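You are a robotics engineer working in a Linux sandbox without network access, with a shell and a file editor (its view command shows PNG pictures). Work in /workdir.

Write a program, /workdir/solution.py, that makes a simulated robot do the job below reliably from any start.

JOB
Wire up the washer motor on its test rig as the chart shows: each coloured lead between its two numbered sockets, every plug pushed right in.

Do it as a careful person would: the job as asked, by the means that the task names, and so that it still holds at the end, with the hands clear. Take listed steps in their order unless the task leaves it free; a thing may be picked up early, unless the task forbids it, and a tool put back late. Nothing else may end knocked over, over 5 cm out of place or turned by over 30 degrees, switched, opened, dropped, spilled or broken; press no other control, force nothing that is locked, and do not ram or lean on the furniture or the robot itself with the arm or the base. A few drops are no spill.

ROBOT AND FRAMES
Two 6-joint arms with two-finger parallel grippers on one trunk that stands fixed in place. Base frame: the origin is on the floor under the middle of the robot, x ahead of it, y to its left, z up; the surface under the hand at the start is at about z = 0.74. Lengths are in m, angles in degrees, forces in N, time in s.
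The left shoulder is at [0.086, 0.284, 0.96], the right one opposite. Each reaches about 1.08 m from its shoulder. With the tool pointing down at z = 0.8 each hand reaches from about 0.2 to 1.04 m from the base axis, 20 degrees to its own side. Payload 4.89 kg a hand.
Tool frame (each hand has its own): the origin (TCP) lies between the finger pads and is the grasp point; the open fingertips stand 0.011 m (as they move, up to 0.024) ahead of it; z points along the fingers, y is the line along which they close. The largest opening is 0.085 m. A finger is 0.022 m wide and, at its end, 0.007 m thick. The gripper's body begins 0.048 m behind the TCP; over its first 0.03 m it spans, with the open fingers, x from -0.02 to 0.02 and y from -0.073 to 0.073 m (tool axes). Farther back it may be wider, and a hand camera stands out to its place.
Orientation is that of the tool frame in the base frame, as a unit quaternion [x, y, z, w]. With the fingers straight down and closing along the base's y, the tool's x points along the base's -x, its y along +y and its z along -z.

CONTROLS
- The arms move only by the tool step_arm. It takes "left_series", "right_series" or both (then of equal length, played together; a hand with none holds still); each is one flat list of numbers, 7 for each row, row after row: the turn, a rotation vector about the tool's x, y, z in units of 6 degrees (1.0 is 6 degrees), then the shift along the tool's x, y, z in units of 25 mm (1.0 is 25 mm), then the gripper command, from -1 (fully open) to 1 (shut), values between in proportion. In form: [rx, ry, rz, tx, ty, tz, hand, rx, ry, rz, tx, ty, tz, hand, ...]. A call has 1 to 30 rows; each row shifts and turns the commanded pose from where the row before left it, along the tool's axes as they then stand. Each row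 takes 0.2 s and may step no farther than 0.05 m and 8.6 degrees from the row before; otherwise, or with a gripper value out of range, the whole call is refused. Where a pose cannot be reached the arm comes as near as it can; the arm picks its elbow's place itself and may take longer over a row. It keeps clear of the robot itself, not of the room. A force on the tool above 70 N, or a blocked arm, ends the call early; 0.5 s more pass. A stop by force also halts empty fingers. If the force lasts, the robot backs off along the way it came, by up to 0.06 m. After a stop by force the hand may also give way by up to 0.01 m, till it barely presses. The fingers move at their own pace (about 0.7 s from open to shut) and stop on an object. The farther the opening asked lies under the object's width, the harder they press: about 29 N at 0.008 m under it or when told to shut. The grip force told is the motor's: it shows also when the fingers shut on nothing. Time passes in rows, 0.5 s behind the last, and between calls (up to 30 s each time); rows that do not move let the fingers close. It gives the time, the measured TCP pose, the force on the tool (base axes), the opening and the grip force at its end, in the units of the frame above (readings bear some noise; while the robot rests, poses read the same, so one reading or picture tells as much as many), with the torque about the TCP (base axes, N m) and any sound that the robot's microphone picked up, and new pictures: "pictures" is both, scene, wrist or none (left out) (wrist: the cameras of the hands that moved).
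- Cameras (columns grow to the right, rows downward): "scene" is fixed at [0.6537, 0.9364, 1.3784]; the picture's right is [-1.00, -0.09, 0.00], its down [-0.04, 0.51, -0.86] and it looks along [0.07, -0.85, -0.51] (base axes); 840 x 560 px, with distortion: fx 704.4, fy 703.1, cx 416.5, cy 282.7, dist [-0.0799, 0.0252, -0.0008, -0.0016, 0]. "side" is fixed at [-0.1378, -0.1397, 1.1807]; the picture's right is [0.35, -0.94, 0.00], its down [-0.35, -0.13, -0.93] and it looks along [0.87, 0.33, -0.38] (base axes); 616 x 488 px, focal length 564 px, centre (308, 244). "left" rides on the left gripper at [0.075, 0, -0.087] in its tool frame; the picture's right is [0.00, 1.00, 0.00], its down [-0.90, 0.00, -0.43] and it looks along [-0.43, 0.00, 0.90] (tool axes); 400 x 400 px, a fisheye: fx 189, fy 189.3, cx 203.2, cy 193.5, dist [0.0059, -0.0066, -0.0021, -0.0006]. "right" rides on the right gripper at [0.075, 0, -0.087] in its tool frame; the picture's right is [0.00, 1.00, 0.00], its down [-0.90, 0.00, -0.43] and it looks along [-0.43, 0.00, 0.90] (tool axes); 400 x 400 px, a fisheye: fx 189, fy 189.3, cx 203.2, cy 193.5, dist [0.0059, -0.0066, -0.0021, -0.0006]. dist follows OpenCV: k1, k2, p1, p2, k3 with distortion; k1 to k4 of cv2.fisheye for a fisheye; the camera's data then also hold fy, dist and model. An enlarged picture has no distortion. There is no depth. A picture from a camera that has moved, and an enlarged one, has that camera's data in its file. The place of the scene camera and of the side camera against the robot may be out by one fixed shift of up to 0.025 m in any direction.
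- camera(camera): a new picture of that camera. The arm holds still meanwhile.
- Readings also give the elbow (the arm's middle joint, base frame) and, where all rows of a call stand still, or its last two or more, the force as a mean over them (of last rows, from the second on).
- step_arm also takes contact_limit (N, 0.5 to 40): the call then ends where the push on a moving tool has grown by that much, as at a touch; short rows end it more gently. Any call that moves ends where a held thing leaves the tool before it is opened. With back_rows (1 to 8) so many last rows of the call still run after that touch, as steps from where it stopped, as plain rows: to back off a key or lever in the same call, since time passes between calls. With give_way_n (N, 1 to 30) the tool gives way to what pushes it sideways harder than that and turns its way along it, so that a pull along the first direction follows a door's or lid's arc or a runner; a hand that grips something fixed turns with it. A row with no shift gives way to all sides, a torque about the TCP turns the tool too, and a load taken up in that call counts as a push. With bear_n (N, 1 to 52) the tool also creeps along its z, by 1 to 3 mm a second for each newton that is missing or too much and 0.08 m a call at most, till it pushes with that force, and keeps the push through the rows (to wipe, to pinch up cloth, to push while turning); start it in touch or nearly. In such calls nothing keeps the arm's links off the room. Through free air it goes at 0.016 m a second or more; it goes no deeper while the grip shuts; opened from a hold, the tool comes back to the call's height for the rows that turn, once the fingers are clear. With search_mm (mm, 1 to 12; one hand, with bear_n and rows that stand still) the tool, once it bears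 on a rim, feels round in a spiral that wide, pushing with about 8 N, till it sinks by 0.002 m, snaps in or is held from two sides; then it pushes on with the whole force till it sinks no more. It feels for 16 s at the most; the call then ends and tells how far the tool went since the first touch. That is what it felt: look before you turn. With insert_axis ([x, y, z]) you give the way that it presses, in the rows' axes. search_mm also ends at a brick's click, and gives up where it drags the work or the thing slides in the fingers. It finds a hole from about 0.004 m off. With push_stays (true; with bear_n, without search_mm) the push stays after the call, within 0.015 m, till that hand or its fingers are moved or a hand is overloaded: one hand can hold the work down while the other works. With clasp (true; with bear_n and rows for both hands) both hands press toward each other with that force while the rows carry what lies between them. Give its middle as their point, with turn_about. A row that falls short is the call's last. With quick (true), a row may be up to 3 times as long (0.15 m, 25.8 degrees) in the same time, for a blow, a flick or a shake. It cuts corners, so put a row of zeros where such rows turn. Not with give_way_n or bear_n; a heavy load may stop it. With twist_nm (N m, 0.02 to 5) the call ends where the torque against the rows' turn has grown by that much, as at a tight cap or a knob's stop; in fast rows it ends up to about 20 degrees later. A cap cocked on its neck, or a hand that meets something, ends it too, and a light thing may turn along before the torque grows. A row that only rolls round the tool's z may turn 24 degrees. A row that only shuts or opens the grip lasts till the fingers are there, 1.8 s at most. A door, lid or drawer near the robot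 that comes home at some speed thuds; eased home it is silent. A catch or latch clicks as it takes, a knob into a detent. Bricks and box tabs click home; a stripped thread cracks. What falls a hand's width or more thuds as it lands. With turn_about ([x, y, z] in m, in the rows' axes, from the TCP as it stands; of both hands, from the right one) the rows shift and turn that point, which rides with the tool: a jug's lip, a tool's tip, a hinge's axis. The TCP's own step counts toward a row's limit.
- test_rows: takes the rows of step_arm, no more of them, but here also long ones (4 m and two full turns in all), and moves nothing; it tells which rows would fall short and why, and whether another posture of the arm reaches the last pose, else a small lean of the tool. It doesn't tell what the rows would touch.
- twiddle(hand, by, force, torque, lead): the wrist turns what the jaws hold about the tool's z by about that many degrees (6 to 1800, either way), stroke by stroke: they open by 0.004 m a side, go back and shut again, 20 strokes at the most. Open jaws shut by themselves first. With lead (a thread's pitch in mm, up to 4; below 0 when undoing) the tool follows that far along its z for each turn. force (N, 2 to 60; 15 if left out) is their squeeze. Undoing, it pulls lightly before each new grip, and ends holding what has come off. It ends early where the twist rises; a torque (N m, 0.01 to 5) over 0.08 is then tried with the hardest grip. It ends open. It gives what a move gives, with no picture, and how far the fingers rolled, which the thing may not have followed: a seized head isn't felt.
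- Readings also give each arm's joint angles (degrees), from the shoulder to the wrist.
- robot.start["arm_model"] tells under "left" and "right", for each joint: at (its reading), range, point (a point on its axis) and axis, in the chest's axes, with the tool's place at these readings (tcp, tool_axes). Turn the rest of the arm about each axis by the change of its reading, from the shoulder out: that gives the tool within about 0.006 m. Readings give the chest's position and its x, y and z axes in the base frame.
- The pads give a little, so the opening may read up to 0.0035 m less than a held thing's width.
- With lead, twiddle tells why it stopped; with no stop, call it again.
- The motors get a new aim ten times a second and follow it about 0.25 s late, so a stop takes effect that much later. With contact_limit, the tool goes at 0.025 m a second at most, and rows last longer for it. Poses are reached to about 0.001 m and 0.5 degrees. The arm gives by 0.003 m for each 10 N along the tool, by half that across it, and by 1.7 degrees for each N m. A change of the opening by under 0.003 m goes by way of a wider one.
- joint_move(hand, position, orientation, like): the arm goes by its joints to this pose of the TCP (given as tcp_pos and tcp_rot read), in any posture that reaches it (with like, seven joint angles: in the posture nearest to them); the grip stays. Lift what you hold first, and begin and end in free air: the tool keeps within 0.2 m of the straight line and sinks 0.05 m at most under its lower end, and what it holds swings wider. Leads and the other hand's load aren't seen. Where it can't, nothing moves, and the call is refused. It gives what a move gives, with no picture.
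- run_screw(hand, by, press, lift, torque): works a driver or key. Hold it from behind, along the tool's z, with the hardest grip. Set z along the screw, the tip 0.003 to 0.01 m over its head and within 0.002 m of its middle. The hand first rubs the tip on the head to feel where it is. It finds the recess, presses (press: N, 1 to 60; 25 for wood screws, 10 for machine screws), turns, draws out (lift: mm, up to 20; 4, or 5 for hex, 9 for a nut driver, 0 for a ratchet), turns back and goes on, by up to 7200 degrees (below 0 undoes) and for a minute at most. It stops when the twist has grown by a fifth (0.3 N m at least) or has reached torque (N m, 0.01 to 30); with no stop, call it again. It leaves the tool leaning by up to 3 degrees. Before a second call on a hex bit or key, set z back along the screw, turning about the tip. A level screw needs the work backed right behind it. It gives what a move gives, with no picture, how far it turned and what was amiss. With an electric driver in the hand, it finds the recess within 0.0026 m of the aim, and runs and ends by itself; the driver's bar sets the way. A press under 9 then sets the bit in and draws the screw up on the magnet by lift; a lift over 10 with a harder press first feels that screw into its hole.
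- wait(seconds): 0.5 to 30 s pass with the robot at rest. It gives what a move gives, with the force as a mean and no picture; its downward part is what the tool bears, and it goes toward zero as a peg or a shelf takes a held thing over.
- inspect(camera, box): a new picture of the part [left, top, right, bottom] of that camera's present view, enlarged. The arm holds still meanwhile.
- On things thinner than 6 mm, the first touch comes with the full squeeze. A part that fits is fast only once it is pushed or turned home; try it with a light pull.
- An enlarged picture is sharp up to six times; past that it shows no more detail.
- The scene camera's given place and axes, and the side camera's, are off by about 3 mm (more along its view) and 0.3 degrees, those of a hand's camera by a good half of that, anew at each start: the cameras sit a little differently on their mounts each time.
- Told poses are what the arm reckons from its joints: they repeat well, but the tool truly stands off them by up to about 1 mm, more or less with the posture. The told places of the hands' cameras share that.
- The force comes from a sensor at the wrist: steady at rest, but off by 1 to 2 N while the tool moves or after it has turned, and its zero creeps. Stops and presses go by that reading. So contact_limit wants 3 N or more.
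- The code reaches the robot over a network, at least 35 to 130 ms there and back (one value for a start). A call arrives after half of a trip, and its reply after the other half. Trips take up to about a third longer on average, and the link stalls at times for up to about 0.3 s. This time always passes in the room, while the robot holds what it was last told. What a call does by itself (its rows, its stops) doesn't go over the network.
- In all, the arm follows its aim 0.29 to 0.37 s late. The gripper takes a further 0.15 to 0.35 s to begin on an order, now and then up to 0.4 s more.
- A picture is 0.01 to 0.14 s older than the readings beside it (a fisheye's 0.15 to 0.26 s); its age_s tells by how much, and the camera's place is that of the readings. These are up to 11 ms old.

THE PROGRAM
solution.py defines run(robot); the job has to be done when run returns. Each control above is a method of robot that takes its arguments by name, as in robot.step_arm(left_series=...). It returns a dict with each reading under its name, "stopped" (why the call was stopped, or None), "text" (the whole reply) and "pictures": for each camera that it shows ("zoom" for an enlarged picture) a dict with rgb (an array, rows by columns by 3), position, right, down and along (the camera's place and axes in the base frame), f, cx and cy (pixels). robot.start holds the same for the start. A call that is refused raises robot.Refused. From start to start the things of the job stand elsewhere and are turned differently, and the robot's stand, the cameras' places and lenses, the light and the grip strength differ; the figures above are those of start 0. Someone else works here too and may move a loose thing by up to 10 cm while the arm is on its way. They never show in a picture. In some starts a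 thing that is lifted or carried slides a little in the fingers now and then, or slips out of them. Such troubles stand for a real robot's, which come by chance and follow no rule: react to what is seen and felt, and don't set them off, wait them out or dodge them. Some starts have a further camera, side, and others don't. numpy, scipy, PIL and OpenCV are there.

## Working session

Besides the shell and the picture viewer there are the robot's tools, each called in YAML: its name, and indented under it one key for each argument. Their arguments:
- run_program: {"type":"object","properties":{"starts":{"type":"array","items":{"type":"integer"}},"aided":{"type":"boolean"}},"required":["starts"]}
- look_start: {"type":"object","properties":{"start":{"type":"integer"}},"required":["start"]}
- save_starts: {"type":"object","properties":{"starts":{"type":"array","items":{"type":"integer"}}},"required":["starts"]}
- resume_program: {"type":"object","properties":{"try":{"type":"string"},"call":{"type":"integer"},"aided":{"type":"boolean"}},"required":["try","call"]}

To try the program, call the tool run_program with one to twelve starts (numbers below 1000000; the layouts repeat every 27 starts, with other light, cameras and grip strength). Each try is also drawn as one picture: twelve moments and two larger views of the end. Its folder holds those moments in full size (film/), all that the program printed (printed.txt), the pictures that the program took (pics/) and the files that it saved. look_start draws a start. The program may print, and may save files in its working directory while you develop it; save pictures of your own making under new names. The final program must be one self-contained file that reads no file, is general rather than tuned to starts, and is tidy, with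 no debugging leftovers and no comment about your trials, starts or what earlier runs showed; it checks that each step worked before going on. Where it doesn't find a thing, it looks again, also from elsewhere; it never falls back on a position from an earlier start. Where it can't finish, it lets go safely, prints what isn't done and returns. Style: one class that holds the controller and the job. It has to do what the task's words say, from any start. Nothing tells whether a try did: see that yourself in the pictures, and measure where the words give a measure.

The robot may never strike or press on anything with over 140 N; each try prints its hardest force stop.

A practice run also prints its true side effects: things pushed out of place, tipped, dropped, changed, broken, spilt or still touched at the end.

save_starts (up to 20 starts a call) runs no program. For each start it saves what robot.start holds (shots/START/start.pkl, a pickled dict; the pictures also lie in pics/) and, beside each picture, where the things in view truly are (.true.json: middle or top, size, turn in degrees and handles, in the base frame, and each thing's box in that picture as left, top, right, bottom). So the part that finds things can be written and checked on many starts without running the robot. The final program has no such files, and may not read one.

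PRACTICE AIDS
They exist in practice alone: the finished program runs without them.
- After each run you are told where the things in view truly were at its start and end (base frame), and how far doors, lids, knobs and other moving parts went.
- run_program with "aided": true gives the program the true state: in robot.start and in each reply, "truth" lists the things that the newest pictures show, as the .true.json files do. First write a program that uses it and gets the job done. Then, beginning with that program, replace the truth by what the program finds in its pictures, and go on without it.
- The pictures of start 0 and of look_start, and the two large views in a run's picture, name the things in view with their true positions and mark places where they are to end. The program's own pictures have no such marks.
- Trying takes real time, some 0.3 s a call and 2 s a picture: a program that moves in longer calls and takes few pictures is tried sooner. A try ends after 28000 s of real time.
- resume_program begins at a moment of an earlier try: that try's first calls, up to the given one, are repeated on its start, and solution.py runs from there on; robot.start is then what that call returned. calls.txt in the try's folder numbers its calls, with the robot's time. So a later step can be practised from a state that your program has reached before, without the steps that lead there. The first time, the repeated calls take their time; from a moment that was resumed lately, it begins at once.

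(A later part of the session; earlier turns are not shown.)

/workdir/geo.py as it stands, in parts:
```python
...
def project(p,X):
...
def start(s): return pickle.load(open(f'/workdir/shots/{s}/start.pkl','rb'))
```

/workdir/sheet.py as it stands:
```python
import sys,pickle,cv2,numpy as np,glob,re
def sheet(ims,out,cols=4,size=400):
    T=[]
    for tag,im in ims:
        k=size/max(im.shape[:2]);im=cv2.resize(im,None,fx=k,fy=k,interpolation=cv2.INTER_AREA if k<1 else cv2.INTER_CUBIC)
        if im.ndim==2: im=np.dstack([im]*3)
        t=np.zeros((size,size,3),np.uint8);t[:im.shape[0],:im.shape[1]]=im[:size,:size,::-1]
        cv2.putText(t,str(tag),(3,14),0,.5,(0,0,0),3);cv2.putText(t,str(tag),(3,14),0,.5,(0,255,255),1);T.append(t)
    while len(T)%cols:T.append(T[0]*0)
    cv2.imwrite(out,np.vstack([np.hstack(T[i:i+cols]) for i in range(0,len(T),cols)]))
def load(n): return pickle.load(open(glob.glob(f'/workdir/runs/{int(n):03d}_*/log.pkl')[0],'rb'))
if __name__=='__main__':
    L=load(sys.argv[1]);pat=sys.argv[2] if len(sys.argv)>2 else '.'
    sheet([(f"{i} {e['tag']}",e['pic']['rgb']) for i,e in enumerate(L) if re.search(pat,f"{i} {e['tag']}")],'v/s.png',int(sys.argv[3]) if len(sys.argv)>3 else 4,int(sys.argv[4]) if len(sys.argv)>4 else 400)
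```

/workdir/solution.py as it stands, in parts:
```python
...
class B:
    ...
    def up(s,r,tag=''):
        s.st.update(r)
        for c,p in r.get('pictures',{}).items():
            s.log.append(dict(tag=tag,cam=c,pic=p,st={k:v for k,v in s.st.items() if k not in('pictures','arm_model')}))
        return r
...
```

View /workdir/v/s.png

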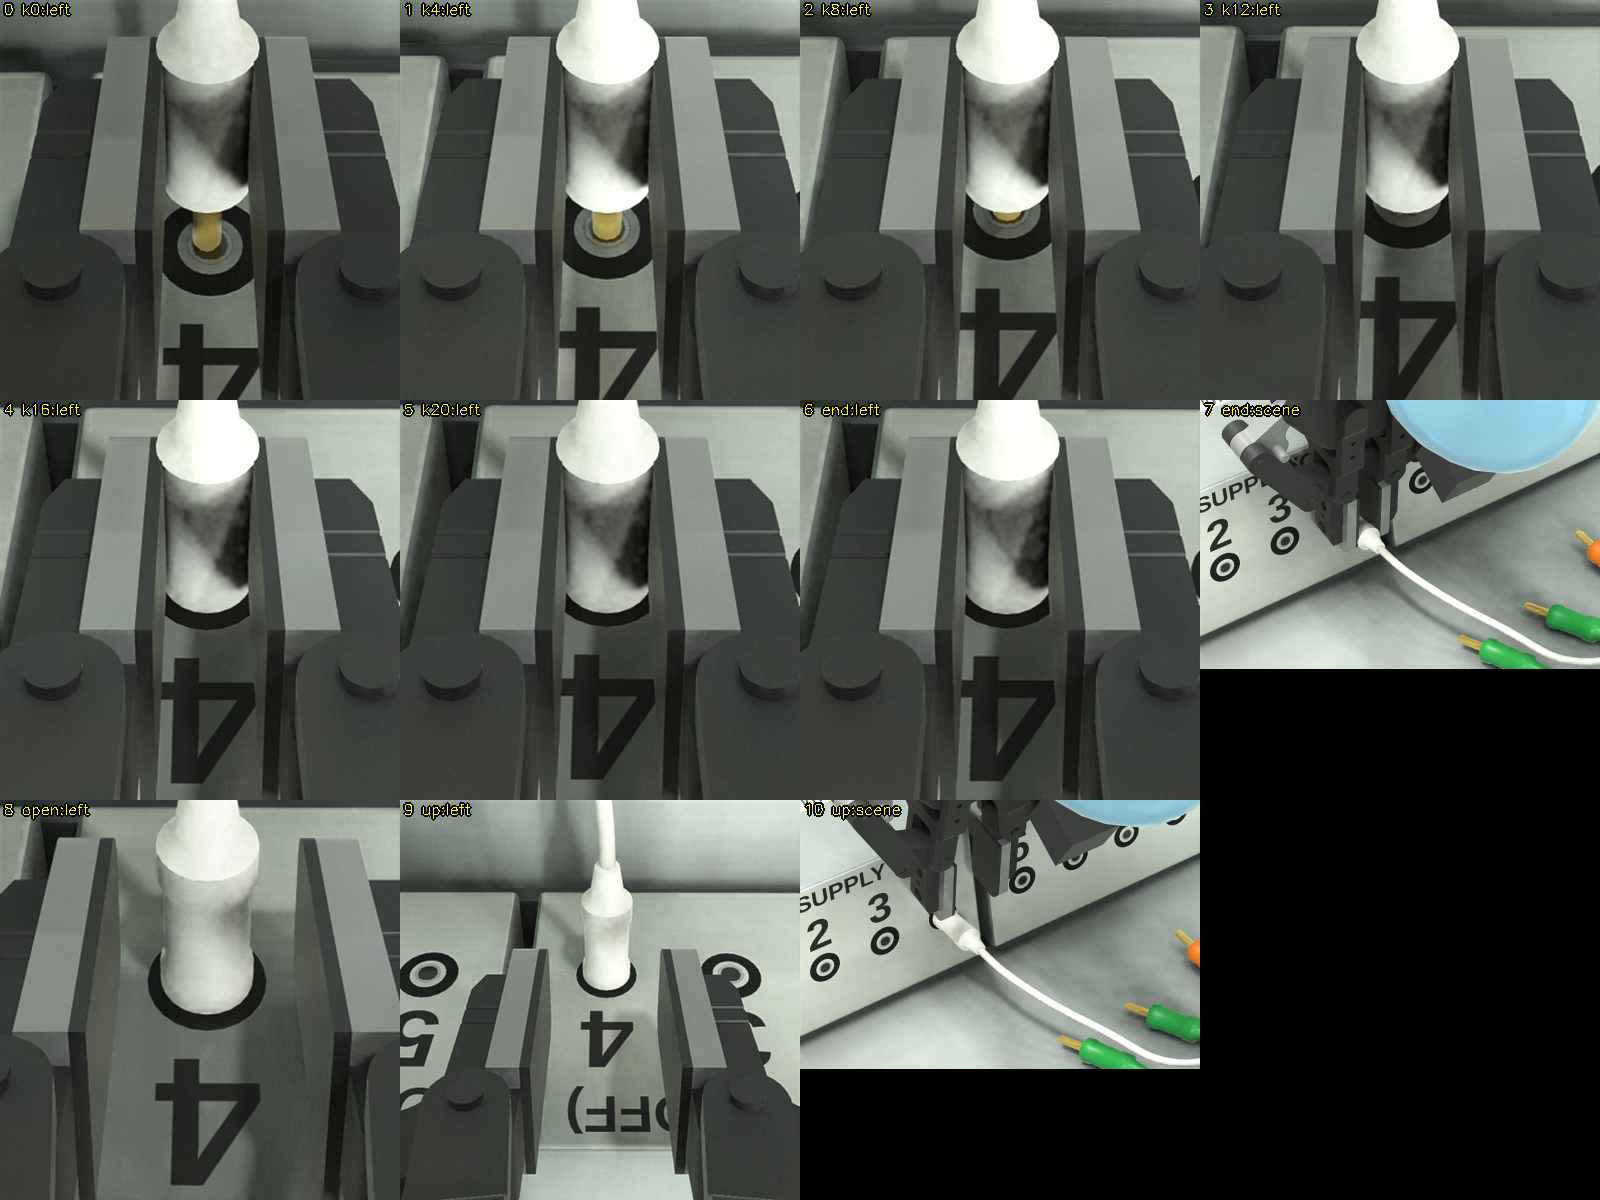

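```bash
cd /workdir
python3 - <<'E'
from geo import *
from sheet import *
import json
from scipy.spatial.transform import Rotation as Rot
np.set_printoptions(precision=4,suppress=True,linewidth=200)
for s in range(27):
    d=start(s);p=d['pictures']['left'];R=Rot.from_quat(d['left_tcp_rot']).as_matrix()
    T=[t for t in json.load(open(f'shots/{s}/pics/000_scene.true.json'))['things'] if 'plug' in t['name']]
    C=np.array([t['centre'] for t in T])
    print(s,R.T@(p['position']-d['left_tcp_pos']),(R.T@p['along']).round(3),p['f'],p['cx'],p['cy'],p['rgb'].shape[0],'z',C[:,2].min(),C[:,2].max(),'reach',np.hypot(C[:,0]-.06,C[:,1]-.42).max().round(3),'yaw',min(t['yaw'] for t in T)+90,max(t['yaw'] for t in T)+90,d['arm_model']['left']['point'][0])
L=load(4);p=L[0]['pic']
c=np.array([.706,.042,.7455]);h=np.radians(-25);u=np.array([np.cos(h),np.sin(h),0]);v=np.array([-u[1],u[0],0])
a=np.arange(-.04,.035,.00005);b=np.arange(-.012,.012,.00005)
uv=project(p,c+a[None,:,None]*u+b[:,None,None]*v).astype(np.float32)
im=cv2.remap(p['rgb'],uv[...,0],uv[...,1],cv2.INTER_CUBIC)
print((p['position']-c)@np.array([u,v,[0,0,1]]).T)
cv2.imwrite('v/s.png',im[:,:,::-1])
E
```

```text
0 [ 0.0758 -0.0001 -0.0873] [-0.431  0.     0.902] 189.0 203.2 193.5 400 z 0.746 0.746 reach 0.943 yaw -36.0 -12.0 [0.06, 0.42, 0.0]
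1 [ 0.076  -0.0012 -0.087 ] [-0.431 -0.001  0.902] 189.0 203.2 193.5 400 z 0.746 0.746 reach 0.92 yaw -46.0 -18.0 [0.06, 0.42, 0.0]
2 [ 0.0744  0.001  -0.0872] [-0.431  0.     0.902] 189.0 203.2 193.5 400 z 0.746 0.746 reach 0.811 yaw -67.0 -16.0 [0.06, 0.42, 0.0]
3 [ 0.0741 -0.0001 -0.0873] [-0.43   0.001  0.903] 189.0 203.2 193.5 400 z 0.746 0.746 reach 0.917 yaw -75.0 -20.0 [0.06, 0.42, 0.0]
4 [ 0.0765 -0.0001 -0.087 ] [-0.431  0.     0.902] 189.0 203.2 193.5 400 z 0.746 0.746 reach 0.885 yaw -83.0 -25.0 [0.06, 0.42, 0.0]
5 [ 0.0745 -0.0016 -0.087 ] [-0.431 -0.001  0.902] 189.0 203.2 193.5 400 z 0.746 0.746 reach 0.836 yaw -82.0 -6.0 [0.06, 0.42, 0.0]
6 [ 0.0746  0.0011 -0.0873] [-0.43   0.     0.903] 189.0 203.2 193.5 400 z 0.746 0.746 reach 0.851 yaw -51.0 -34.0 [0.06, 0.42, 0.0]
7 [ 0.0749  0.0014 -0.0873] [-0.431 -0.002  0.902] 189.0 203.2 193.5 400 z 0.746 0.746 reach 0.915 yaw -84.0 -19.0 [0.06, 0.42, 0.0]
8 [ 0.0749  0.0014 -0.0873] [-0.432 -0.     0.902] 189.0 203.2 193.5 400 z 0.746 0.746 reach 0.929 yaw -80.0 -8.0 [0.06, 0.42, 0.0]
9 [ 0.0757  0.0007 -0.0871] [-0.431 -0.001  0.903] 189.0 203.2 193.5 400 z 0.746 0.746 reach 0.797 yaw -65.0 -23.0 [0.06, 0.42, 0.0]
10 [ 0.076  -0.0003 -0.0869] [-0.431  0.001  0.902] 189.0 203.2 193.5 400 z 0.746 0.746 reach 0.858 yaw -66.0 -15.0 [0.06, 0.42, 0.0]
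11 [ 0.074   0.0011 -0.0873] [-0.431  0.001  0.902] 189.0 203.2 193.5 400 z 0.746 0.746 reach 0.852 yaw -71.0 -24.0 [0.06, 0.42, 0.0]
12 [ 0.0763  0.0003 -0.0872] [-0.429 -0.     0.903] 189.0 203.2 193.5 400 z 0.746 0.746 reach 0.858 yaw -78.0 -15.0 [0.06, 0.42, 0.0]
13 [ 0.0766 -0.0002 -0.0871] [-0.432  0.001  0.902] 189.0 203.2 193.5 400 z 0.746 0.746 reach 0.846 yaw -83.0 -55.0 [0.06, 0.42, 0.0]
14 [ 0.076   0.0003 -0.0869] [-0.43  -0.     0.903] 189.0 203.2 193.5 400 z 0.746 0.746 reach 0.891 yaw -60.0 -31.0 [0.06, 0.42, 0.0]
15 [ 0.076   0.0002 -0.0872] [-0.431  0.001  0.902] 189.0 203.2 193.5 400 z 0.746 0.746 reach 0.888 yaw -70.0 -36.0 [0.06, 0.42, 0.0]
16 [ 0.0762  0.0003 -0.0873] [-0.429 -0.001  0.903] 189.0 203.2 193.5 400 z 0.746 0.746 reach 0.861 yaw -66.0 -29.0 [0.06, 0.42, 0.0]
17 [ 0.0743 -0.0014 -0.0871] [-0.431  0.     0.902] 189.0 203.2 193.5 400 z 0.746 0.746 reach 0.86 yaw -47.0 -24.0 [0.06, 0.42, 0.0]
18 [ 0.0764 -0.0002 -0.0871] [-0.43   0.     0.903] 189.0 203.2 193.5 400 z 0.746 0.746 reach 0.909 yaw -77.0 -37.0 [0.06, 0.42, 0.0]
19 [ 0.0741  0.0001 -0.0869] [-0.429 -0.     0.903] 189.0 203.2 193.5 400 z 0.746 0.746 reach 0.839 yaw -53.0 -23.0 [0.06, 0.42, 0.0]
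20 [ 0.0751 -0.0011 -0.087 ] [-0.429 -0.001  0.903] 189.0 203.2 193.5 400 z 0.746 0.746 reach 0.83 yaw -81.0 -34.0 [0.06, 0.42, 0.0]
21 [ 0.0737  0.0006 -0.0871] [-0.431 -0.001  0.902] 189.0 203.2 193.5 400 z 0.746 0.746 reach 0.834 yaw -59.0 -28.0 [0.06, 0.42, 0.0]
22 [ 0.0741 -0.0011 -0.0869] [-0.43   0.001  0.903] 189.0 203.2 193.5 400 z 0.746 0.746 reach 0.862 yaw -78.0 -35.0 [0.06, 0.42, 0.0]
23 [ 0.0751  0.001  -0.0873] [-0.429  0.001  0.903] 189.0 203.2 193.5 400 z 0.746 0.746 reach 0.905 yaw -59.0 -19.0 [0.06, 0.42, 0.0]
24 [ 0.0762 -0.0006 -0.0872] [-0.429 -0.001  0.903] 189.0 203.2 193.5 400 z 0.746 0.746 reach 0.823 yaw -81.0 -15.0 [0.06, 0.42, 0.0]
25 [ 0.0749  0.0018 -0.0867] [-0.43  -0.001  0.903] 189.0 203.2 193.5 400 z 0.746 0.746 reach 0.906 yaw -56.0 -18.0 [0.06, 0.42, 0.0]
26 [ 0.074   0.0009 -0.087 ] [-0.432  0.002  0.902] 189.0 203.2 193.5 400 z 0.746 0.746 reach 0.845 yaw -71.0 -43.0 [0.06, 0.42, 0.0]
[-0.0052  0.0057  0.1716]
```

View /workdir/v/s.png

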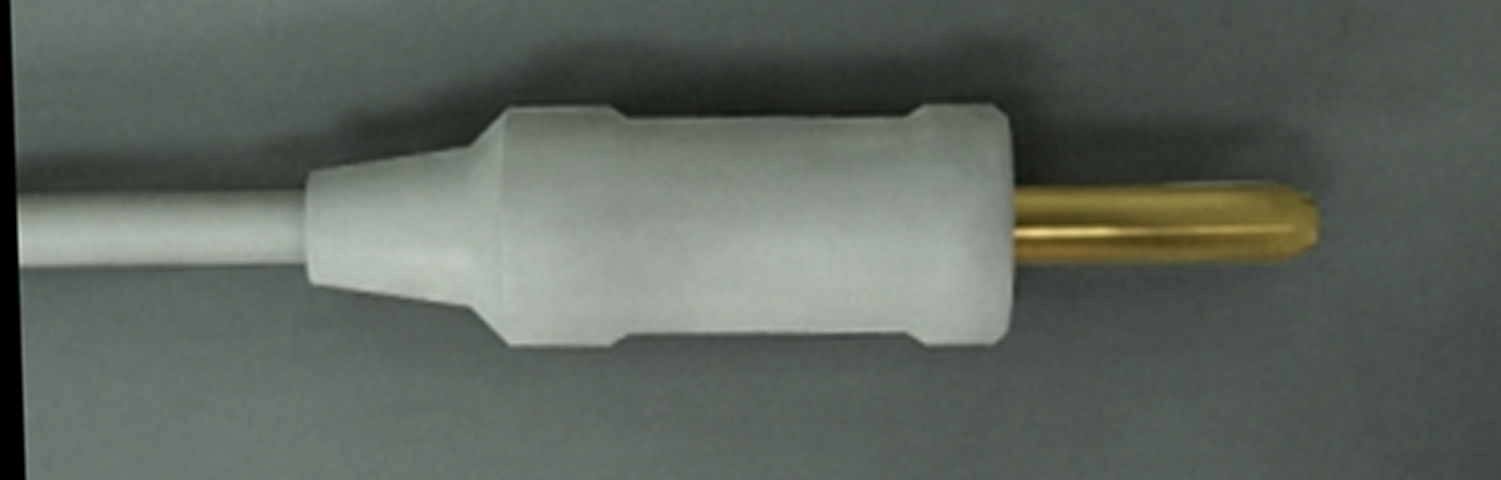

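```bash
cd /workdir; python3 - <<'E'
from geo import *
from sheet import *
ims=[]
for s in (0,1,2,3,4,5,7,13,17,21,22,25):
    p=start(s)['pictures']['left']['rgb']
    ims.append((s,cv2.resize(p[212:252,262:302],None,fx=6,fy=6,interpolation=cv2.INTER_NEAREST)))
sheet(ims,'v/s.png',6,240)
E
```

```text
(no output)
```

View /workdir/v/s.png

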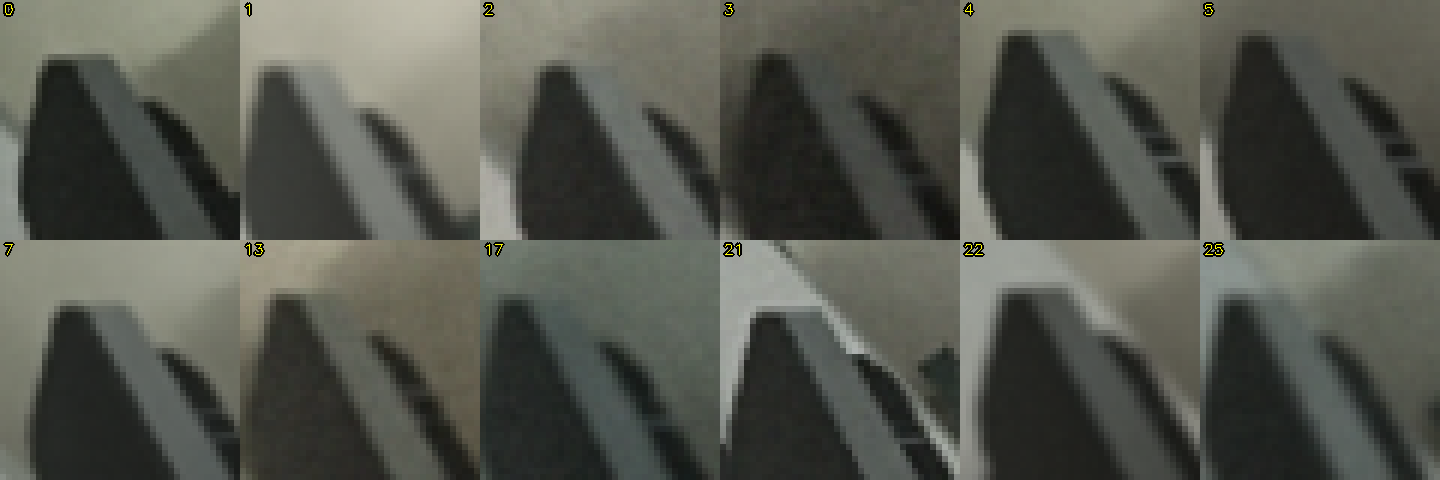

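```bash
cd /workdir
mkdir -p src; cat > src/a_head.py <<'E'
"""Wires the washer motor's test rig: eight coloured leads, each between its two sockets.

The left arm does the work and sees with its own hand camera. Once the socket row is found, all
places are in the rig's frame: origin on the bench under socket 1, x into the panel, y to the
left, z up. Lengths are in m and angles in degrees.
"""
from collections import namedtuple
from itertools import combinations, product

import cv2
import numpy as np
from scipy.optimize import least_squares
from scipy.spatial import cKDTree
from scipy.spatial.transform import Rotation

MM = 0.001
X, Y, Z = np.eye(3)

# The wiring chart.
CHART = {"green": (1, 2), "black": (3, 5), "white": (4, 6), "red": (7, 9),
         "blue": (8, 12), "orange": (10, 11), "yellow": (13, 15), "purple": (14, 16)}

# The rig: sockets 1 to 16, each inside a printed dark ring.
BENCH_HEIGHT = 0.74
SOCKET_ROW = MM * np.array([0, 46, 78, 110, 156, 188, 220, 252,
                            298, 330, 376, 408, 440, 472, 518, 550])
SOCKET_HEIGHT = 40 * MM
SOCKETS = SOCKET_HEIGHT * Z - np.outer(SOCKET_ROW, Y)
RING_RADII = (4.7 * MM, 7.7 * MM)

# The hand.
MAX_OPENING = 85 * MM
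CAMERA_MOUNT = np.array([0.075, 0.0, -0.087])

Pose = namedtuple("Pose", "pos rot")
View = namedtuple("View", "rgb pose f centre")


# ---------------------------------------------------------------- geometry

def unit(v):
    return v / np.linalg.norm(v, axis=-1, keepdims=True)


def turn(rotvec):
    """The rotation matrix of a rotation vector in degrees."""
    return Rotation.from_rotvec(rotvec, degrees=True).as_matrix()


def turn_between(rot0, rot1):
    """The rotation vector, in the axes of rot0, that turns rot0 into rot1."""
    return Rotation.from_matrix(rot0.T @ rot1).as_rotvec(degrees=True)


def chain(outer, inner):
    return Pose(outer.pos + outer.rot @ inner.pos, outer.rot @ inner.rot)


def invert(pose):
    return Pose(-pose.rot.T @ pose.pos, pose.rot.T)


def carry(pose, points):
    return points @ pose.rot.T + pose.pos


def heading_of(v):
    return np.degrees(np.arctan2(v[1], v[0]))


def hand_rot(heading, tilt, roll=0.0):
    """Fingers down and leaning forward by tilt, the camera behind them facing the heading."""
    return turn(heading * Z) @ turn(roll * X) @ turn((180 - tilt) * Y)


def project(view, points):
    local = (points - view.pose.pos) @ view.pose.rot
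    return view.centre + view.f * local[..., :2] / np.maximum(local[..., 2:], MM)


def rays(view, pixels):
    flat = (pixels - view.centre) / view.f
    return flat @ view.pose.rot[:, :2].T + view.pose.rot[:, 2]


def on_plane(view, pixels, axis, level):
    """Where the pixels' rays meet the plane on which coordinate `axis` equals `level`."""
    ray = rays(view, pixels)
    return view.pose.pos + ray * (level - view.pose.pos[axis]) / ray[..., axis:axis + 1]


def sample(image, pixels):
    """The image's values on a two-dimensional array of pixels; zero outside of it."""
    return cv2.remap(image, pixels.astype(np.float32), None, cv2.INTER_LINEAR)


def peak_offset(before, at, after):
    """How far the top of the parabola through three samples lies from the middle one."""
    return 0.5 * (after - before) / np.maximum(2 * at - before - after, 1e-9)


E
cat > src/b_rings.py <<'E'
# ---------------------------------------------------------------- seeing sockets

def find_rings(view, panel, half_width, half_height, step, least):
    """Pixels of the socket rings that lie about the middle of an upright panel."""
    reach = round(10 * MM / step)
    radius = step * np.hypot(*np.mgrid[-reach:reach + 1, -reach:reach + 1])
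    ring = np.clip(np.maximum(RING_RADII[0] - radius, radius - RING_RADII[1]) / step, -1, 1)
    ys, zs = (np.arange(-half - 10 * MM, half + 10 * MM, step) for half in (half_width, half_height))
    pixels = project(view, carry(panel, ys[None, :, None] * Y + zs[:, None, None] * Z))
    grey = sample(view.rgb.mean(axis=2).astype(np.float32), pixels)
    match = cv2.matchTemplate(grey, ring.astype(np.float32), cv2.TM_CCOEFF_NORMED)
    whole = cv2.erode(grey, np.ones(ring.shape))[reach:-reach, reach:-reach] > 0
    peaks = (match == cv2.dilate(match, np.ones((reach, reach)))) & (match > least) & whole
    spots = []
    for row, col in np.argwhere(peaks[1:-1, 1:-1]) + 1:
        spots.append([0, ys[col + reach] + step * peak_offset(*match[row, col - 1:col + 2]),
                      zs[row + reach] + step * peak_offset(*match[row - 1:row + 2, col])])
    return project(view, carry(panel, np.reshape(spots, (-1, 3))))


def ring_candidates(view):
    """Places at socket height where the view shows something like a ring, panel unknown."""
    places = []
    for swing, distance in product(range(-30, 31, 15), np.geomspace(0.14, 0.6, 13)):
        rot = turn((heading_of(view.pose.rot[:, 2]) + swing) * Z)
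        middle = view.pose.pos * (X + Y) + distance * rot[:, 0] + SOCKET_HEIGHT * Z
        pixels = find_rings(view, Pose(middle, rot), 0.5, 0.02, MM, 0.62)
        places.extend(on_plane(view, pixels, 2, SOCKET_HEIGHT))
    return places


def match_socket_row(places, eye):
    """The rig's pose from ring candidates seen from the eye, or None if it is in doubt."""
    spots = []
    for place in places:
        if all(np.linalg.norm(place - spot) > 4 * MM for spot in spots):
            spots.append(place)
    if len(spots) < 9:
        return None
    tree, fits = cKDTree(spots), []
    for left, right in combinations(spots, 2):
        if np.cross(left - eye, right - eye)[2] > 0:
            left, right = right, left
        span = np.linalg.norm(right - left)
        spans = SOCKET_ROW[None] - SOCKET_ROW[:, None]
        for i, j in np.argwhere((spans > 0.2) & (abs(spans - span) < 0.04 * span)):
            row = left + np.outer(spans[i] / spans[i, j], right - left)
            fits.append((np.sum(tree.query(row)[0] < 3 * MM), eye + (row - eye) * spans[i, j] / span))
    count, row = max(fits, key=lambda fit: fit[0], default=(0, None))
    rival = max((n for n, other in fits if np.linalg.norm(other[7] - row[7]) > 0.02), default=0)
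    if count < max(9, rival + 2):
        return None
    return Pose(row[0] - SOCKET_HEIGHT * Z, turn((heading_of(row[-1] - row[0]) + 90) * Z))


def sight_sockets(view):
    """The free sockets that a view shows: their indices and their pixels."""
    pixels = find_rings(view, Pose(SOCKETS.mean(axis=0), np.eye(3)), 0.3, 0.01, 0.3 * MM, 0.75)
    miss, index = cKDTree(SOCKETS).query(on_plane(view, pixels, 0, 0.0))
    return index[miss < 0.01], pixels[miss < 0.01]


def adjust(views):
    """Small corrections of the rig's pose and the camera's mount that explain the sockets seen.

    Also gives the set of sockets that were seen and their median miss.
    """
    sightings = [(view, *sight_sockets(view)) for view in views]

    def corrections(p):
        return Pose(p[:3] * MM, turn(p[3] * Z)), Pose(p[4:7] * MM, turn(p[7:]))

    def misses(p):
        rig, mount = corrections(p)
        parts = []
        for view, index, pixels in sightings:
            view, sockets = view._replace(pose=chain(view.pose, mount)), carry(rig, SOCKETS[index])
            depth = (sockets - view.pose.pos) @ view.pose.rot[:, 2:]
            parts.append((project(view, sockets) - pixels) * depth / view.f)
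        return np.concatenate(parts).ravel()

    best = least_squares(lambda p: np.r_[misses(p) / (0.25 * MM), p[4:7] / 1.5, p[7:] / 0.2],
                         np.zeros(10), loss="soft_l1").x
    seen = {i for _, index, _ in sightings for i in index}
    return *corrections(best), seen, np.median(abs(misses(best))) if seen else np.inf


E
cat > src/m_stage1.py <<'E'
class Trouble(Exception):
    pass

class MotorWiring:
    def __init__(self, robot):
        self.robot = robot
        self.state = dict(robot.start)
        self.lens = robot.start["pictures"]["left"]
        self.rig = Pose(BENCH_HEIGHT * Z, np.eye(3))
        self.mount = Pose(np.zeros(3), np.eye(3))
        self.aim = {hand: self.reading(hand) for hand in ("left", "right")}
        self.opening = MAX_OPENING

    def reading(self, hand):
        return Pose(np.array(self.state[f"{hand}_tcp_pos"]), Rotation.from_quat(self.state[f"{hand}_tcp_rot"]).as_matrix())

    def move(self, *poses, hand="left", step=0.03, **options):
        rows = []
        for pose in poses:
            start, goal = self.aim[hand], chain(self.rig, pose)
            shift, twist = goal.pos - start.pos, turn_between(start.rot, goal.rot)
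            count = int(max(np.linalg.norm(shift) / step, np.linalg.norm(twist) / 8)) + 1
            for k in range(count):
                rot = start.rot @ turn(twist * k / count)
                rows.append([*twist / count / 6, *rot.T @ shift / count / 0.025, 1 - 2 * self.opening / MAX_OPENING])
            self.aim[hand] = goal
        for k in range(0, len(rows), 30):
            self.state.update(self.robot.step_arm(**{f"{hand}_series": np.ravel(rows[k:k + 30]).tolist()}, **options))
        now = self.reading(hand)
        print('move', hand, pose.pos.round(3), ((now.pos - goal.pos) / MM).round(1), turn_between(goal.rot, now.rot).round(1), self.state['stopped'], self.state[hand + '_joint angles'])

    def enlarge(self, box):
        shot = self.robot.inspect(camera="left", box=[int(edge) for edge in box])["pictures"]["zoom"]
        axes = Rotation.from_matrix(np.transpose([shot["right"], shot["down"], shot["along"]]))
        pose = chain(chain(invert(self.rig), Pose(np.array(shot["position"]), axes.as_matrix())), self.mount)
        return View(np.ascontiguousarray(shot["rgb"]), pose, shot["f"], np.array([shot["cx"], shot["cy"]]))

    def look(self, point, radius):
        tool = chain(invert(self.rig), self.reading("left"))
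        local = (point - carry(tool, CAMERA_MOUNT)) @ tool.rot @ np.array([[0,1,0],[-.9025,0,-.4307],[-.4307,0,.9025]]).T
        off_axis = np.arctan2(np.hypot(*local[:2]), local[2])
        middle = np.array([self.lens["cx"], self.lens["cy"]]) + self.lens["f"] * off_axis * unit(local[:2])
        half = max(33, self.lens["f"] * np.arctan(radius / np.linalg.norm(local)))
        return self.enlarge(np.clip(np.r_[middle - half, middle + half], 0, 399))

    def eye_at(self, eye, rot):
        return Pose(eye - rot @ CAMERA_MOUNT, rot)

    def run(self):
        self.move(Pose(np.array([0.36, -0.5, 0.32]), hand_rot(0, 0)), hand="right")
        eye = np.array([0.5, 0.2, 0.36])
        places = []
        for heading in (-45, 0, 45):
            self.move(self.eye_at(eye, hand_rot(heading, 30)))
            for left in (78, 198):
                v = self.enlarge([left, 90, left + 130, 220]); LOG.append(('find', v))
                places += ring_candidates(v)
            found = match_socket_row(places, v.pose.pos)
            print(len(places), found)
            if found: break
        self.rig = chain(self.rig, found)
        views = []
        for y, heading, tilt, roll, far in ((-.1, 0, 25, 0, .24), (0.0, -30, 30, 0, .19), (-.06, 0, 40, 0, .17), (-.12, 30, 20, 0, .19), (-.19, 0, 30, -25, .19), (-.26, -35, 20, 0, .19), (-.33, 0, 10, 0, .19),
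                                            (-.38, 35, 35, 0, .19), (-.44, 0, 30, 25, .19), (-.5, -30, 35, 0, .19), (-.53, 20, 20, 0, .19)):
            rot = hand_rot(heading, tilt, roll)
            spot = y * Y + SOCKET_HEIGHT * Z
            self.move(self.eye_at(spot - far * rot @ [-.38, 0, .925], rot))
            views.append(self.look(spot, .07)); LOG.append(('cal', views[-1]))
        rig, mount, seen, miss = adjust(views)
        print('ADJ', rig, mount, seen, miss)
        self.rig, self.mount = chain(self.rig, rig), chain(self.mount, mount)
        LOG.append(('rig', (self.rig, self.mount)))
        for x, ys in ((-.10, np.linspace(-.6, .1, 8)), (-.22, np.linspace(.15, -.65, 9))):
            for y in ys:
                self.move(self.eye_at(np.array([x, y, .25]), hand_rot(0, 0 if x > -.2 else 5)))
                LOG.append(('survey', self.look(np.array([-.13, y, 0]), .125)))


E
cat > src/z_dev.py <<'E'
LOG = []
def plain(o):
    if isinstance(o, tuple) and hasattr(o, '_fields'): return {'_t': type(o).__name__, **{k: plain(v) for k, v in zip(o._fields, o)}}
    if isinstance(o, (tuple, list)): return [plain(v) for v in o]
    return o
def run(robot):
    import pickle
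    np.set_printoptions(precision=4, suppress=True, linewidth=200)
    try:
        MotorWiring(robot).run()
    finally:
        pickle.dump(plain(LOG), open('log.pkl', 'wb'))
        print(' ' * 3000)
E
cat src/a_head.py src/b_rings.py src/m_stage1.py src/z_dev.py > solution.py
python3 - <<'E'
import sys;sys.path.insert(0,'.')
from solution import *
np.set_printoptions(precision=3,suppress=True)
# clearance of calibration poses
P=np.array([[x,y,z] for x,y,z in [(sx*.011,sy*.05,.012) for sx in(-1,1) for sy in(-1,1)]+[(sx*.02,sy*.073,-.04) for sx in(-1,1) for sy in(-1,1)]+[(-.045,0,-.08),(-.045,0,-.2),(.095,0,-.07)]])
for y, heading, tilt, roll, far in ((-.1, 0, 25, 0, .24), (0.0, -30, 30, 0, .19), (-.06, 0, 40, 0, .17), (-.12, 30, 20, 0, .19), (-.19, 0, 30, -25, .19), (-.26, -35, 20, 0, .19), (-.33, 0, 10, 0, .19),(-.38, 35, 35, 0, .19), (-.44, 0, 30, 25, .19), (-.5, -30, 35, 0, .19), (-.53, 20, 20, 0, .19)):
    rot=hand_rot(heading,tilt,roll);eye=y*Y+.04*Z-far*rot@[-.38,0,.925];p=Pose(eye-rot@CAMERA_MOUNT,rot);Q=carry(p,P)
    print(eye,p.pos,'maxx',Q[:,0].max().round(3),'minz',Q[:,2].min().round(3))
print(hand_rot(0,15))
E
```

```text
[-0.176 -0.1    0.203] [-0.072 -0.1    0.156] maxx -0.057 minz 0.14
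[-0.13   0.075  0.156] [-0.036  0.021  0.118] maxx 0.002 minz 0.102
[-0.151 -0.06   0.119] [-0.037 -0.06   0.1  ] maxx -0.021 minz 0.084
[-0.111 -0.184  0.18 ] [-0.024 -0.134  0.124] maxx 0.017 minz 0.109
[-0.15  -0.141  0.145] [-0.042 -0.157  0.111] maxx -0.026 minz 0.075
[-0.105 -0.187  0.18 ] [-0.023 -0.244  0.124] maxx 0.023 minz 0.109
[-0.102 -0.33   0.201] [-0.013 -0.33   0.128] maxx 0.018 minz 0.114
[-0.131 -0.472  0.143] [-0.04  -0.408  0.114] maxx 0.002 minz 0.098
[-0.15  -0.489  0.145] [-0.042 -0.473  0.111] maxx -0.026 minz 0.075
[-0.139 -0.42   0.143] [-0.042 -0.476  0.114] maxx -0.003 minz 0.098
[-0.12  -0.574  0.18 ] [-0.026 -0.539  0.124] maxx 0.005 minz 0.109
[[-0.966  0.     0.259]
 [ 0.     1.     0.   ]
 [-0.259  0.    -0.966]]
```

run_program:
  starts: [0,3,10,13,17,25]

```text
start 0: the program ran to its end; ended at 61 s after 60 calls; force stops 0; side effects: none; picture: runs/006_start0/film.png
truly, at the start (base frame, m): green lead middle [0.726, 0.241, 0.744]; green plug middle [0.817, 0.213, 0.746], turned -116.0 degrees; green plug middle [0.789, 0.185, 0.746], turned -114.0 degrees; black lead middle [0.929, 0.36, 0.743]; black plug middle [0.999, 0.329, 0.746], turned -106.0 degrees; black plug middle [0.987, 0.288, 0.746], turned -106.0 degrees; white lead middle [0.617, 0.06, 0.743]; white plug middle [0.706, 0.042, 0.746], turned -115.0 degrees; white plug middle [0.688, 0.004, 0.746], turned -115.0 degrees; red lead middle [0.82, 0.349, 0.743]; red plug middle [0.91, 0.351, 0.746], turned -103.0 degrees; red plug middle [0.901, 0.31, 0.746], turned -102.0 degrees; blue lead middle [0.495, -0.072, 0.743]; blue plug middle [0.574, -0.112, 0.746], turned -126.0 degrees; blue plug middle [0.549, -0.146, 0.746], turned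 -126.0 degrees; orange lead middle [0.735, 0.204, 0.745]
truly, at the end (base frame, m): green lead middle [0.726, 0.241, 0.744]; green plug middle [0.817, 0.213, 0.746], turned -116.0 degrees; green plug middle [0.789, 0.185, 0.746], turned -114.0 degrees; black lead middle [0.929, 0.36, 0.743]; black plug middle [0.999, 0.329, 0.746], turned -106.0 degrees; black plug middle [0.987, 0.288, 0.746], turned -106.0 degrees; white lead middle [0.617, 0.06, 0.743]; white plug middle [0.706, 0.042, 0.746], turned -115.0 degrees; white plug middle [0.688, 0.004, 0.746], turned -115.0 degrees; red lead middle [0.82, 0.349, 0.743]; red plug middle [0.91, 0.351, 0.746], turned -103.0 degrees; red plug middle [0.901, 0.31, 0.746], turned -102.0 degrees; blue lead middle [0.495, -0.072, 0.743]; blue plug middle [0.574, -0.112, 0.746], turned -126.0 degrees; blue plug middle [0.549, -0.146, 0.746], turned -126.0 degrees; orange lead middle [0.735, 0.204, 0.745]

start 3: the program ran to its end; ended at 56 s after 60 calls; force stops 0; side effects: none; picture: runs/006_start3/film.png
truly, at the start (base frame, m): green lead middle [0.746, 0.165, 0.743]; green plug middle [0.823, 0.118, 0.746], turned -135.0 degrees; green plug middle [0.793, 0.089, 0.746], turned -135.0 degrees; black lead middle [0.866, 0.235, 0.743]; black plug middle [0.956, 0.225, 0.746], turned -110.0 degrees; black plug middle [0.941, 0.185, 0.746], turned -110.0 degrees; white lead middle [0.704, 0.089, 0.743]; white plug middle [0.755, 0.038, 0.746], turned -123.0 degrees; white plug middle [0.732, 0.003, 0.746], turned -123.0 degrees; red lead middle [0.901, 0.389, 0.743]; red plug middle [0.943, 0.31, 0.746], turned -165.0 degrees; red plug middle [0.903, 0.299, 0.746], turned -165.0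 degrees; blue lead middle [0.45, 0.01, 0.743]; blue plug middle [0.537, -0.015, 0.746], turned -120.0 degrees; blue plug middle [0.516, -0.051, 0.746], turned -119.0 degrees; orange lead middle [0.595, 0.178, 0.743]
truly, at the end (base frame, m): green lead middle [0.746, 0.165, 0.743]; green plug middle [0.823, 0.118, 0.746], turned -135.0 degrees; green plug middle [0.793, 0.089, 0.746], turned -135.0 degrees; black lead middle [0.866, 0.235, 0.743]; black plug middle [0.956, 0.225, 0.746], turned -110.0 degrees; black plug middle [0.941, 0.185, 0.746], turned -110.0 degrees; white lead middle [0.704, 0.089, 0.743]; white plug middle [0.755, 0.038, 0.746], turned -123.0 degrees; white plug middle [0.732, 0.003, 0.746], turned -123.0 degrees; red lead middle [0.901, 0.389, 0.743]; red plug middle [0.943, 0.31, 0.746], turned -165.0 degrees; red plug middle [0.903, 0.299, 0.746], turned -165.0 degrees; blue lead middle [0.45, 0.01, 0.743]; blue plug middle [0.537, -0.015, 0.746], turned -120.0 degrees; blue plug middle [0.516, -0.051, 0.746], turned -119.0 degrees; orange lead middle [0.595, 0.178, 0.743]

start 10: the program ran to its end; ended at 65 s after 60 calls; force stops 0; side effects: none; picture: runs/006_start10/film.png
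truly, at the start (base frame, m): green lead middle [0.726, 0.426, 0.743]; green plug middle [0.783, 0.356, 0.746], turned -154.0 degrees; green plug middle [0.745, 0.338, 0.746], turned -155.0 degrees; black lead middle [0.785, 0.509, 0.743]; black plug middle [0.875, 0.507, 0.746], turned -105.0 degrees; black plug middle [0.865, 0.466, 0.746], turned -105.0 degrees; white lead middle [0.734, 0.329, 0.743]; white plug middle [0.79, 0.258, 0.746], turned -156.0 degrees; white plug middle [0.751, 0.241, 0.746], turned -156.0 degrees; red lead middle [0.831, 0.439, 0.743]; red plug middle [0.918, 0.415, 0.746], turned -119.0 degrees; red plug middle [0.898, 0.378, 0.746], turned -119.0 degrees; blue lead middle [0.468, 0.001, 0.743]; blue plug middle [0.53, -0.043, 0.746], turned -117.0 degrees; blue plug middle [0.511, -0.08, 0.746], turned -117.0 degrees; orange lead middle [0.651, 0.274, 0.743]
truly, at the end (base frame, m): green lead middle [0.726, 0.426, 0.743]; green plug middle [0.783, 0.356, 0.746], turned -154.0 degrees; green plug middle [0.745, 0.338, 0.746], turned -155.0 degrees; black lead middle [0.785, 0.509, 0.743]; black plug middle [0.875, 0.507, 0.746], turned -105.0 degrees; black plug middle [0.865, 0.466, 0.746], turned -105.0 degrees; white lead middle [0.734, 0.329, 0.743]; white plug middle [0.79, 0.258, 0.746], turned -156.0 degrees; white plug middle [0.751, 0.241, 0.746], turned -156.0 degrees; red lead middle [0.831, 0.439, 0.743]; red plug middle [0.918, 0.415, 0.746], turned -119.0 degrees; red plug middle [0.898, 0.378, 0.746], turned -119.0 degrees; blue lead middle [0.468, 0.001, 0.743]; blue plug middle [0.53, -0.043, 0.746], turned -117.0 degrees; blue plug middle [0.511, -0.08, 0.746], turned -117.0 degrees; orange lead middle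 [0.651, 0.274, 0.743]

start 13: the program ran to its end; ended at 60 s after 60 calls; force stops 0; side effects: none; picture: runs/006_start13/film.png
truly, at the start (base frame, m): green lead middle [0.734, 0.249, 0.743]; green plug middle [0.794, 0.183, 0.746], turned -151.0 degrees; green plug middle [0.757, 0.162, 0.746], turned -151.0 degrees; black lead middle [0.869, 0.414, 0.743]; black plug middle [0.901, 0.33, 0.746], turned -172.0 degrees; black plug middle [0.859, 0.324, 0.746], turned -173.0 degrees; white lead middle [0.721, 0.14, 0.743]; white plug middle [0.788, 0.08, 0.746], turned -145.0 degrees; white plug middle [0.754, 0.056, 0.746], turned -145.0 degrees; red lead middle [0.843, 0.335, 0.743]; red plug middle [0.89, 0.258, 0.746], turned -162.0 degrees; red plug middle [0.85, 0.245, 0.746], turned -162.0 degrees; blue lead middle [0.498, -0.123, 0.743]; blue plug middle [0.557, -0.192, 0.746], turned -153.0 degrees; blue plug middle [0.519, -0.211, 0.746], turned -153.0 degrees; orange lead middle [0.634, 0.033, 0.743]
truly, at the end (base frame, m): green lead middle [0.734, 0.249, 0.743]; green plug middle [0.794, 0.183, 0.746], turned -151.0 degrees; green plug middle [0.757, 0.162, 0.746], turned -151.0 degrees; black lead middle [0.869, 0.414, 0.743]; black plug middle [0.901, 0.33, 0.746], turned -172.0 degrees; black plug middle [0.859, 0.324, 0.746], turned -173.0 degrees; white lead middle [0.721, 0.14, 0.743]; white plug middle [0.788, 0.08, 0.746], turned -145.0 degrees; white plug middle [0.754, 0.056, 0.746], turned -145.0 degrees; red lead middle [0.843, 0.335, 0.743]; red plug middle [0.89, 0.258, 0.746], turned -162.0 degrees; red plug middle [0.85, 0.245, 0.746], turned -162.0 degrees; blue lead middle [0.498, -0.123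, 0.743]; blue plug middle [0.557, -0.192, 0.746], turned -153.0 degrees; blue plug middle [0.519, -0.211, 0.746], turned -153.0 degrees; orange lead middle [0.634, 0.033, 0.743]

start 17: the program ran to its end; ended at 58 s after 60 calls; force stops 0; side effects: none; picture: runs/006_start17/film.png
truly, at the start (base frame, m): green lead middle [0.677, 0.25, 0.743]; green plug middle [0.766, 0.233, 0.746], turned -114.0 degrees; green plug middle [0.748, 0.195, 0.746], turned -114.0 degrees; black lead middle [0.845, 0.449, 0.743]; black plug middle [0.92, 0.4, 0.746], turned -137.0 degrees; black plug middle [0.89, 0.371, 0.746], turned -137.0 degrees; white lead middle [0.668, 0.174, 0.743]; white plug middle [0.749, 0.136, 0.746], turned -128.0 degrees; white plug middle [0.723, 0.103, 0.746], turned -128.0 degrees; red lead middle [0.797, 0.283, 0.743]; red plug middle [0.881, 0.251, 0.746], turned -125.0 degrees; red plug middle [0.857, 0.216, 0.746], turned -125.0 degrees; blue lead middle [0.412, -0.183, 0.743]; blue plug middle [0.501, -0.199, 0.746], turned -114.0 degrees; blue plug middle [0.484, -0.238, 0.746], turned -114.0 degrees; orange lead middle [0.54, -0.026, 0.743]
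truly, at the end (base frame, m): green lead middle [0.677, 0.25, 0.743]; green plug middle [0.766, 0.233, 0.746], turned -114.0 degrees; green plug middle [0.748, 0.195, 0.746], turned -114.0 degrees; black lead middle [0.845, 0.449, 0.743]; black plug middle [0.92, 0.4, 0.746], turned -137.0 degrees; black plug middle [0.89, 0.371, 0.746], turned -137.0 degrees; white lead middle [0.668, 0.174, 0.743]; white plug middle [0.749, 0.136, 0.746], turned -128.0 degrees; white plug middle [0.723, 0.103, 0.746], turned -128.0 degrees; red lead middle [0.797, 0.283, 0.743]; red plug middle [0.881, 0.251, 0.746], turned -125.0 degrees; red plug middle [0.857, 0.216, 0.746], turned -125.0 degrees; blue lead middle [0.412, -0.183, 0.743]; blue plug middle [0.501, -0.199, 0.746], turned -114.0 degrees; blue plug middle [0.484, -0.238, 0.746], turned -114.0 degrees; orange lead middle [0.54, -0.026, 0.743]

start 25: the program ran to its end; ended at 57 s after 60 calls; force stops 0; side effects: none; picture: runs/006_start25/film.png
truly, at the start (base frame, m): green lead middle [0.716, 0.315, 0.743]; green plug middle [0.806, 0.304, 0.746], turned -111.0 degrees; green plug middle [0.791, 0.264, 0.746], turned -111.0 degrees; black lead middle [0.899, 0.477, 0.743]; black plug middle [0.966, 0.417, 0.746], turned -145.0 degrees; black plug middle [0.932, 0.393, 0.746], turned -145.0 degrees; white lead middle [0.661, 0.263, 0.743]; white plug middle [0.736, 0.212, 0.746], turned -138.0 degrees; white plug middle [0.705, 0.184, 0.746], turned -138.0 degrees; red lead middle [0.827, 0.524, 0.743]; red plug middle [0.894, 0.464, 0.746], turned -145.0 degrees; red plug middle [0.859, 0.439, 0.746], turned -146.0 degrees; blue lead middle [0.41, -0.029, 0.743]; blue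 plug middle [0.5, -0.036, 0.746], turned -108.0 degrees; blue plug middle [0.487, -0.076, 0.746], turned -108.0 degrees; orange lead middle [0.541, 0.29, 0.743]
truly, at the end (base frame, m): green lead middle [0.716, 0.315, 0.743]; green plug middle [0.806, 0.304, 0.746], turned -111.0 degrees; green plug middle [0.791, 0.264, 0.746], turned -111.0 degrees; black lead middle [0.899, 0.477, 0.743]; black plug middle [0.966, 0.417, 0.746], turned -145.0 degrees; black plug middle [0.932, 0.393, 0.746], turned -145.0 degrees; white lead middle [0.661, 0.263, 0.743]; white plug middle [0.736, 0.212, 0.746], turned -138.0 degrees; white plug middle [0.705, 0.184, 0.746], turned -138.0 degrees; red lead middle [0.827, 0.524, 0.743]; red plug middle [0.894, 0.464, 0.746], turned -145.0 degrees; red plug middle [0.859, 0.439, 0.746], turned -146.0 degrees; blue lead middle [0.41, -0.029, 0.743]; blue plug middle [0.5, -0.036, 0.746], turned -108.0 degrees; blue plug middle [0.487, -0.076, 0.746], turned -108.0 degrees; orange lead middle [0.541, 0.29, 0.743]
```

```bash
cd /workdir; cat runs/006*/printed.txt | cut -c1-170 | head -24; for r in 007 008 009 010 011; do grep -A4 -E "^[0-9]+ |ADJ" runs/$r*/printed.txt | grep -v ^move | tr -s ' \n' ' ' | cut -c1-700; echo; done
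```

```text
move right [ 0.36 -0.5   0.32] [-0.3  0.6 -0.2] [-0.2 -0.1  0. ] None [-40.6, -29.9, 0.0, 123.8, 93.8, 89.8, -40.6]
move left [0.577 0.123 0.322] [ 0.2 -0.5  0. ] [-0.1  0.2  0. ] None [10.0, 1.5, 0.0, 111.7, 138.4, 73.4, -31.3]
49 Pose(pos=array([0.9829, 0.2316, 0.0028]), rot=array([[ 0.7057,  0.7085,  0.    ],
       [-0.7085,  0.7057,  0.    ],
       [ 0.    ,  0.    ,  1.    ]]))
move left [-0.072 -0.1    0.156] [ 0.1 -0.2 -0.3] [ 0.3 -0.3  0. ] None [0.1, 42.9, 0.0, 75.4, 136.5, 72.3, -42.3]
move left [-0.036  0.021  0.118] [ 0.2 -0.6  1. ] [-0.1 -0.   0.1] None [-6.7, 65.5, 0.0, 35.2, 105.4, 60.4, -80.7]
move left [-0.037 -0.06   0.1  ] [ 0.  -0.5  0.2] [0.  0.1 0. ] None [-3.0, 52.8, 0.0, 74.3, 156.2, 61.4, -40.7]
move left [-0.024 -0.134  0.124] [0.2 0.3 0.3] [-0.2 -0.1  0.1] None [8.5, 48.4, 0.0, 69.2, 137.5, 87.9, -6.4]
move left [-0.042 -0.157  0.111] [-0.  -0.5  0.8] [-0.3 -0.1 -0.2] None [-0.9, 49.3, 0.0, 71.9, 127.6, 52.3, -36.8]
move left [-0.023 -0.244  0.124] [ 0.4 -0.2  0.3] [-0.  -0.1  0.1] None [10.0, 45.7, 0.0, 70.8, 123.6, 71.2, -69.0]
move left [-0.013 -0.33   0.128] [ 0.7 -0.3  0.4] [-0.1 -0.  -0. ] None [20.2, 43.6, 0.0, 72.7, 125.5, 85.9, -24.6]
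move left [-0.04  -0.408  0.114] [ 0.2 -0.2 -0.2] [-0.2  0.1 -0.2] None [29.9, 39.3, 0.0, 98.0, 170.6, 101.4, 16.6]
move left [-0.042 -0.473  0.111] [ 0.5  0.2 -0.2] [-0.1  0.1 -0.1] None [36.4, 40.1, 0.0, 99.7, 174.7, 106.7, -20.5]
move left [-0.042 -0.476  0.114] [ 0.1 -1.   0. ] [-0.2 -0.  -0.3] None [22.5, 37.1, 0.0, 99.3, 159.6, 62.9, -46.6]
move left [-0.026 -0.539  0.124] [ 0.2 -0.8 -0.3] [-0.4 -0.1 -0.1] None [37.9, 38.0, 0.0, 88.7, 146.3, 94.7, 12.0]
ADJ Pose(pos=array([-0.0002, -0.0003, -0.0035]), rot=array([[ 1.    ,  0.0002,  0.    ],
       [-0.0002,  1.    ,  0.    ],
       [ 0.    ,  0.    ,  1.    ]])) Pose(pos=array([ 0.0001, -0.001 ,  0.0001]), rot=array([[ 1.    ,  0.0039, -0.004 ],
       [-0.0039,  1.    , -0.0018],
       [ 0.004 ,  0.0018,  1.    ]])) {np.int64(0), np.int64(1), np.int64(2), np.int64(3), np.int64(4), np.int64(5), np.int64(6), np.int64(7), np.int64(8), np.int64(9), n
move left [-0.025 -0.6    0.163] [ 0.1 -1.2 -0.6] [0.  0.  0.1] None [41.0, 41.9, 0.0, 67.9, 109.8, 90.0, -4.2]
move left [-0.025 -0.5    0.163] [ 0.5 -0.5 -0.4] [0.3 0.  0.1] None [33.4, 41.3, 0.0, 68.9, 110.1, 89.8, -11.8]
move left [-0.025 -0.4    0.163] [ 0.2 -0.7  0.4] [0.3 0.  0.1] None [26.0, 42.5, 0.0, 66.6, 109.1, 89.8, -19.1]




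grep: runs/007*/printed.txt: No such file or directory
grep: runs/008*/printed.txt: No such file or directory
grep: runs/009*/printed.txt: No such file or directory
grep: runs/010*/printed.txt: No such file or directory
grep: runs/011*/printed.txt: No such file or directory
```

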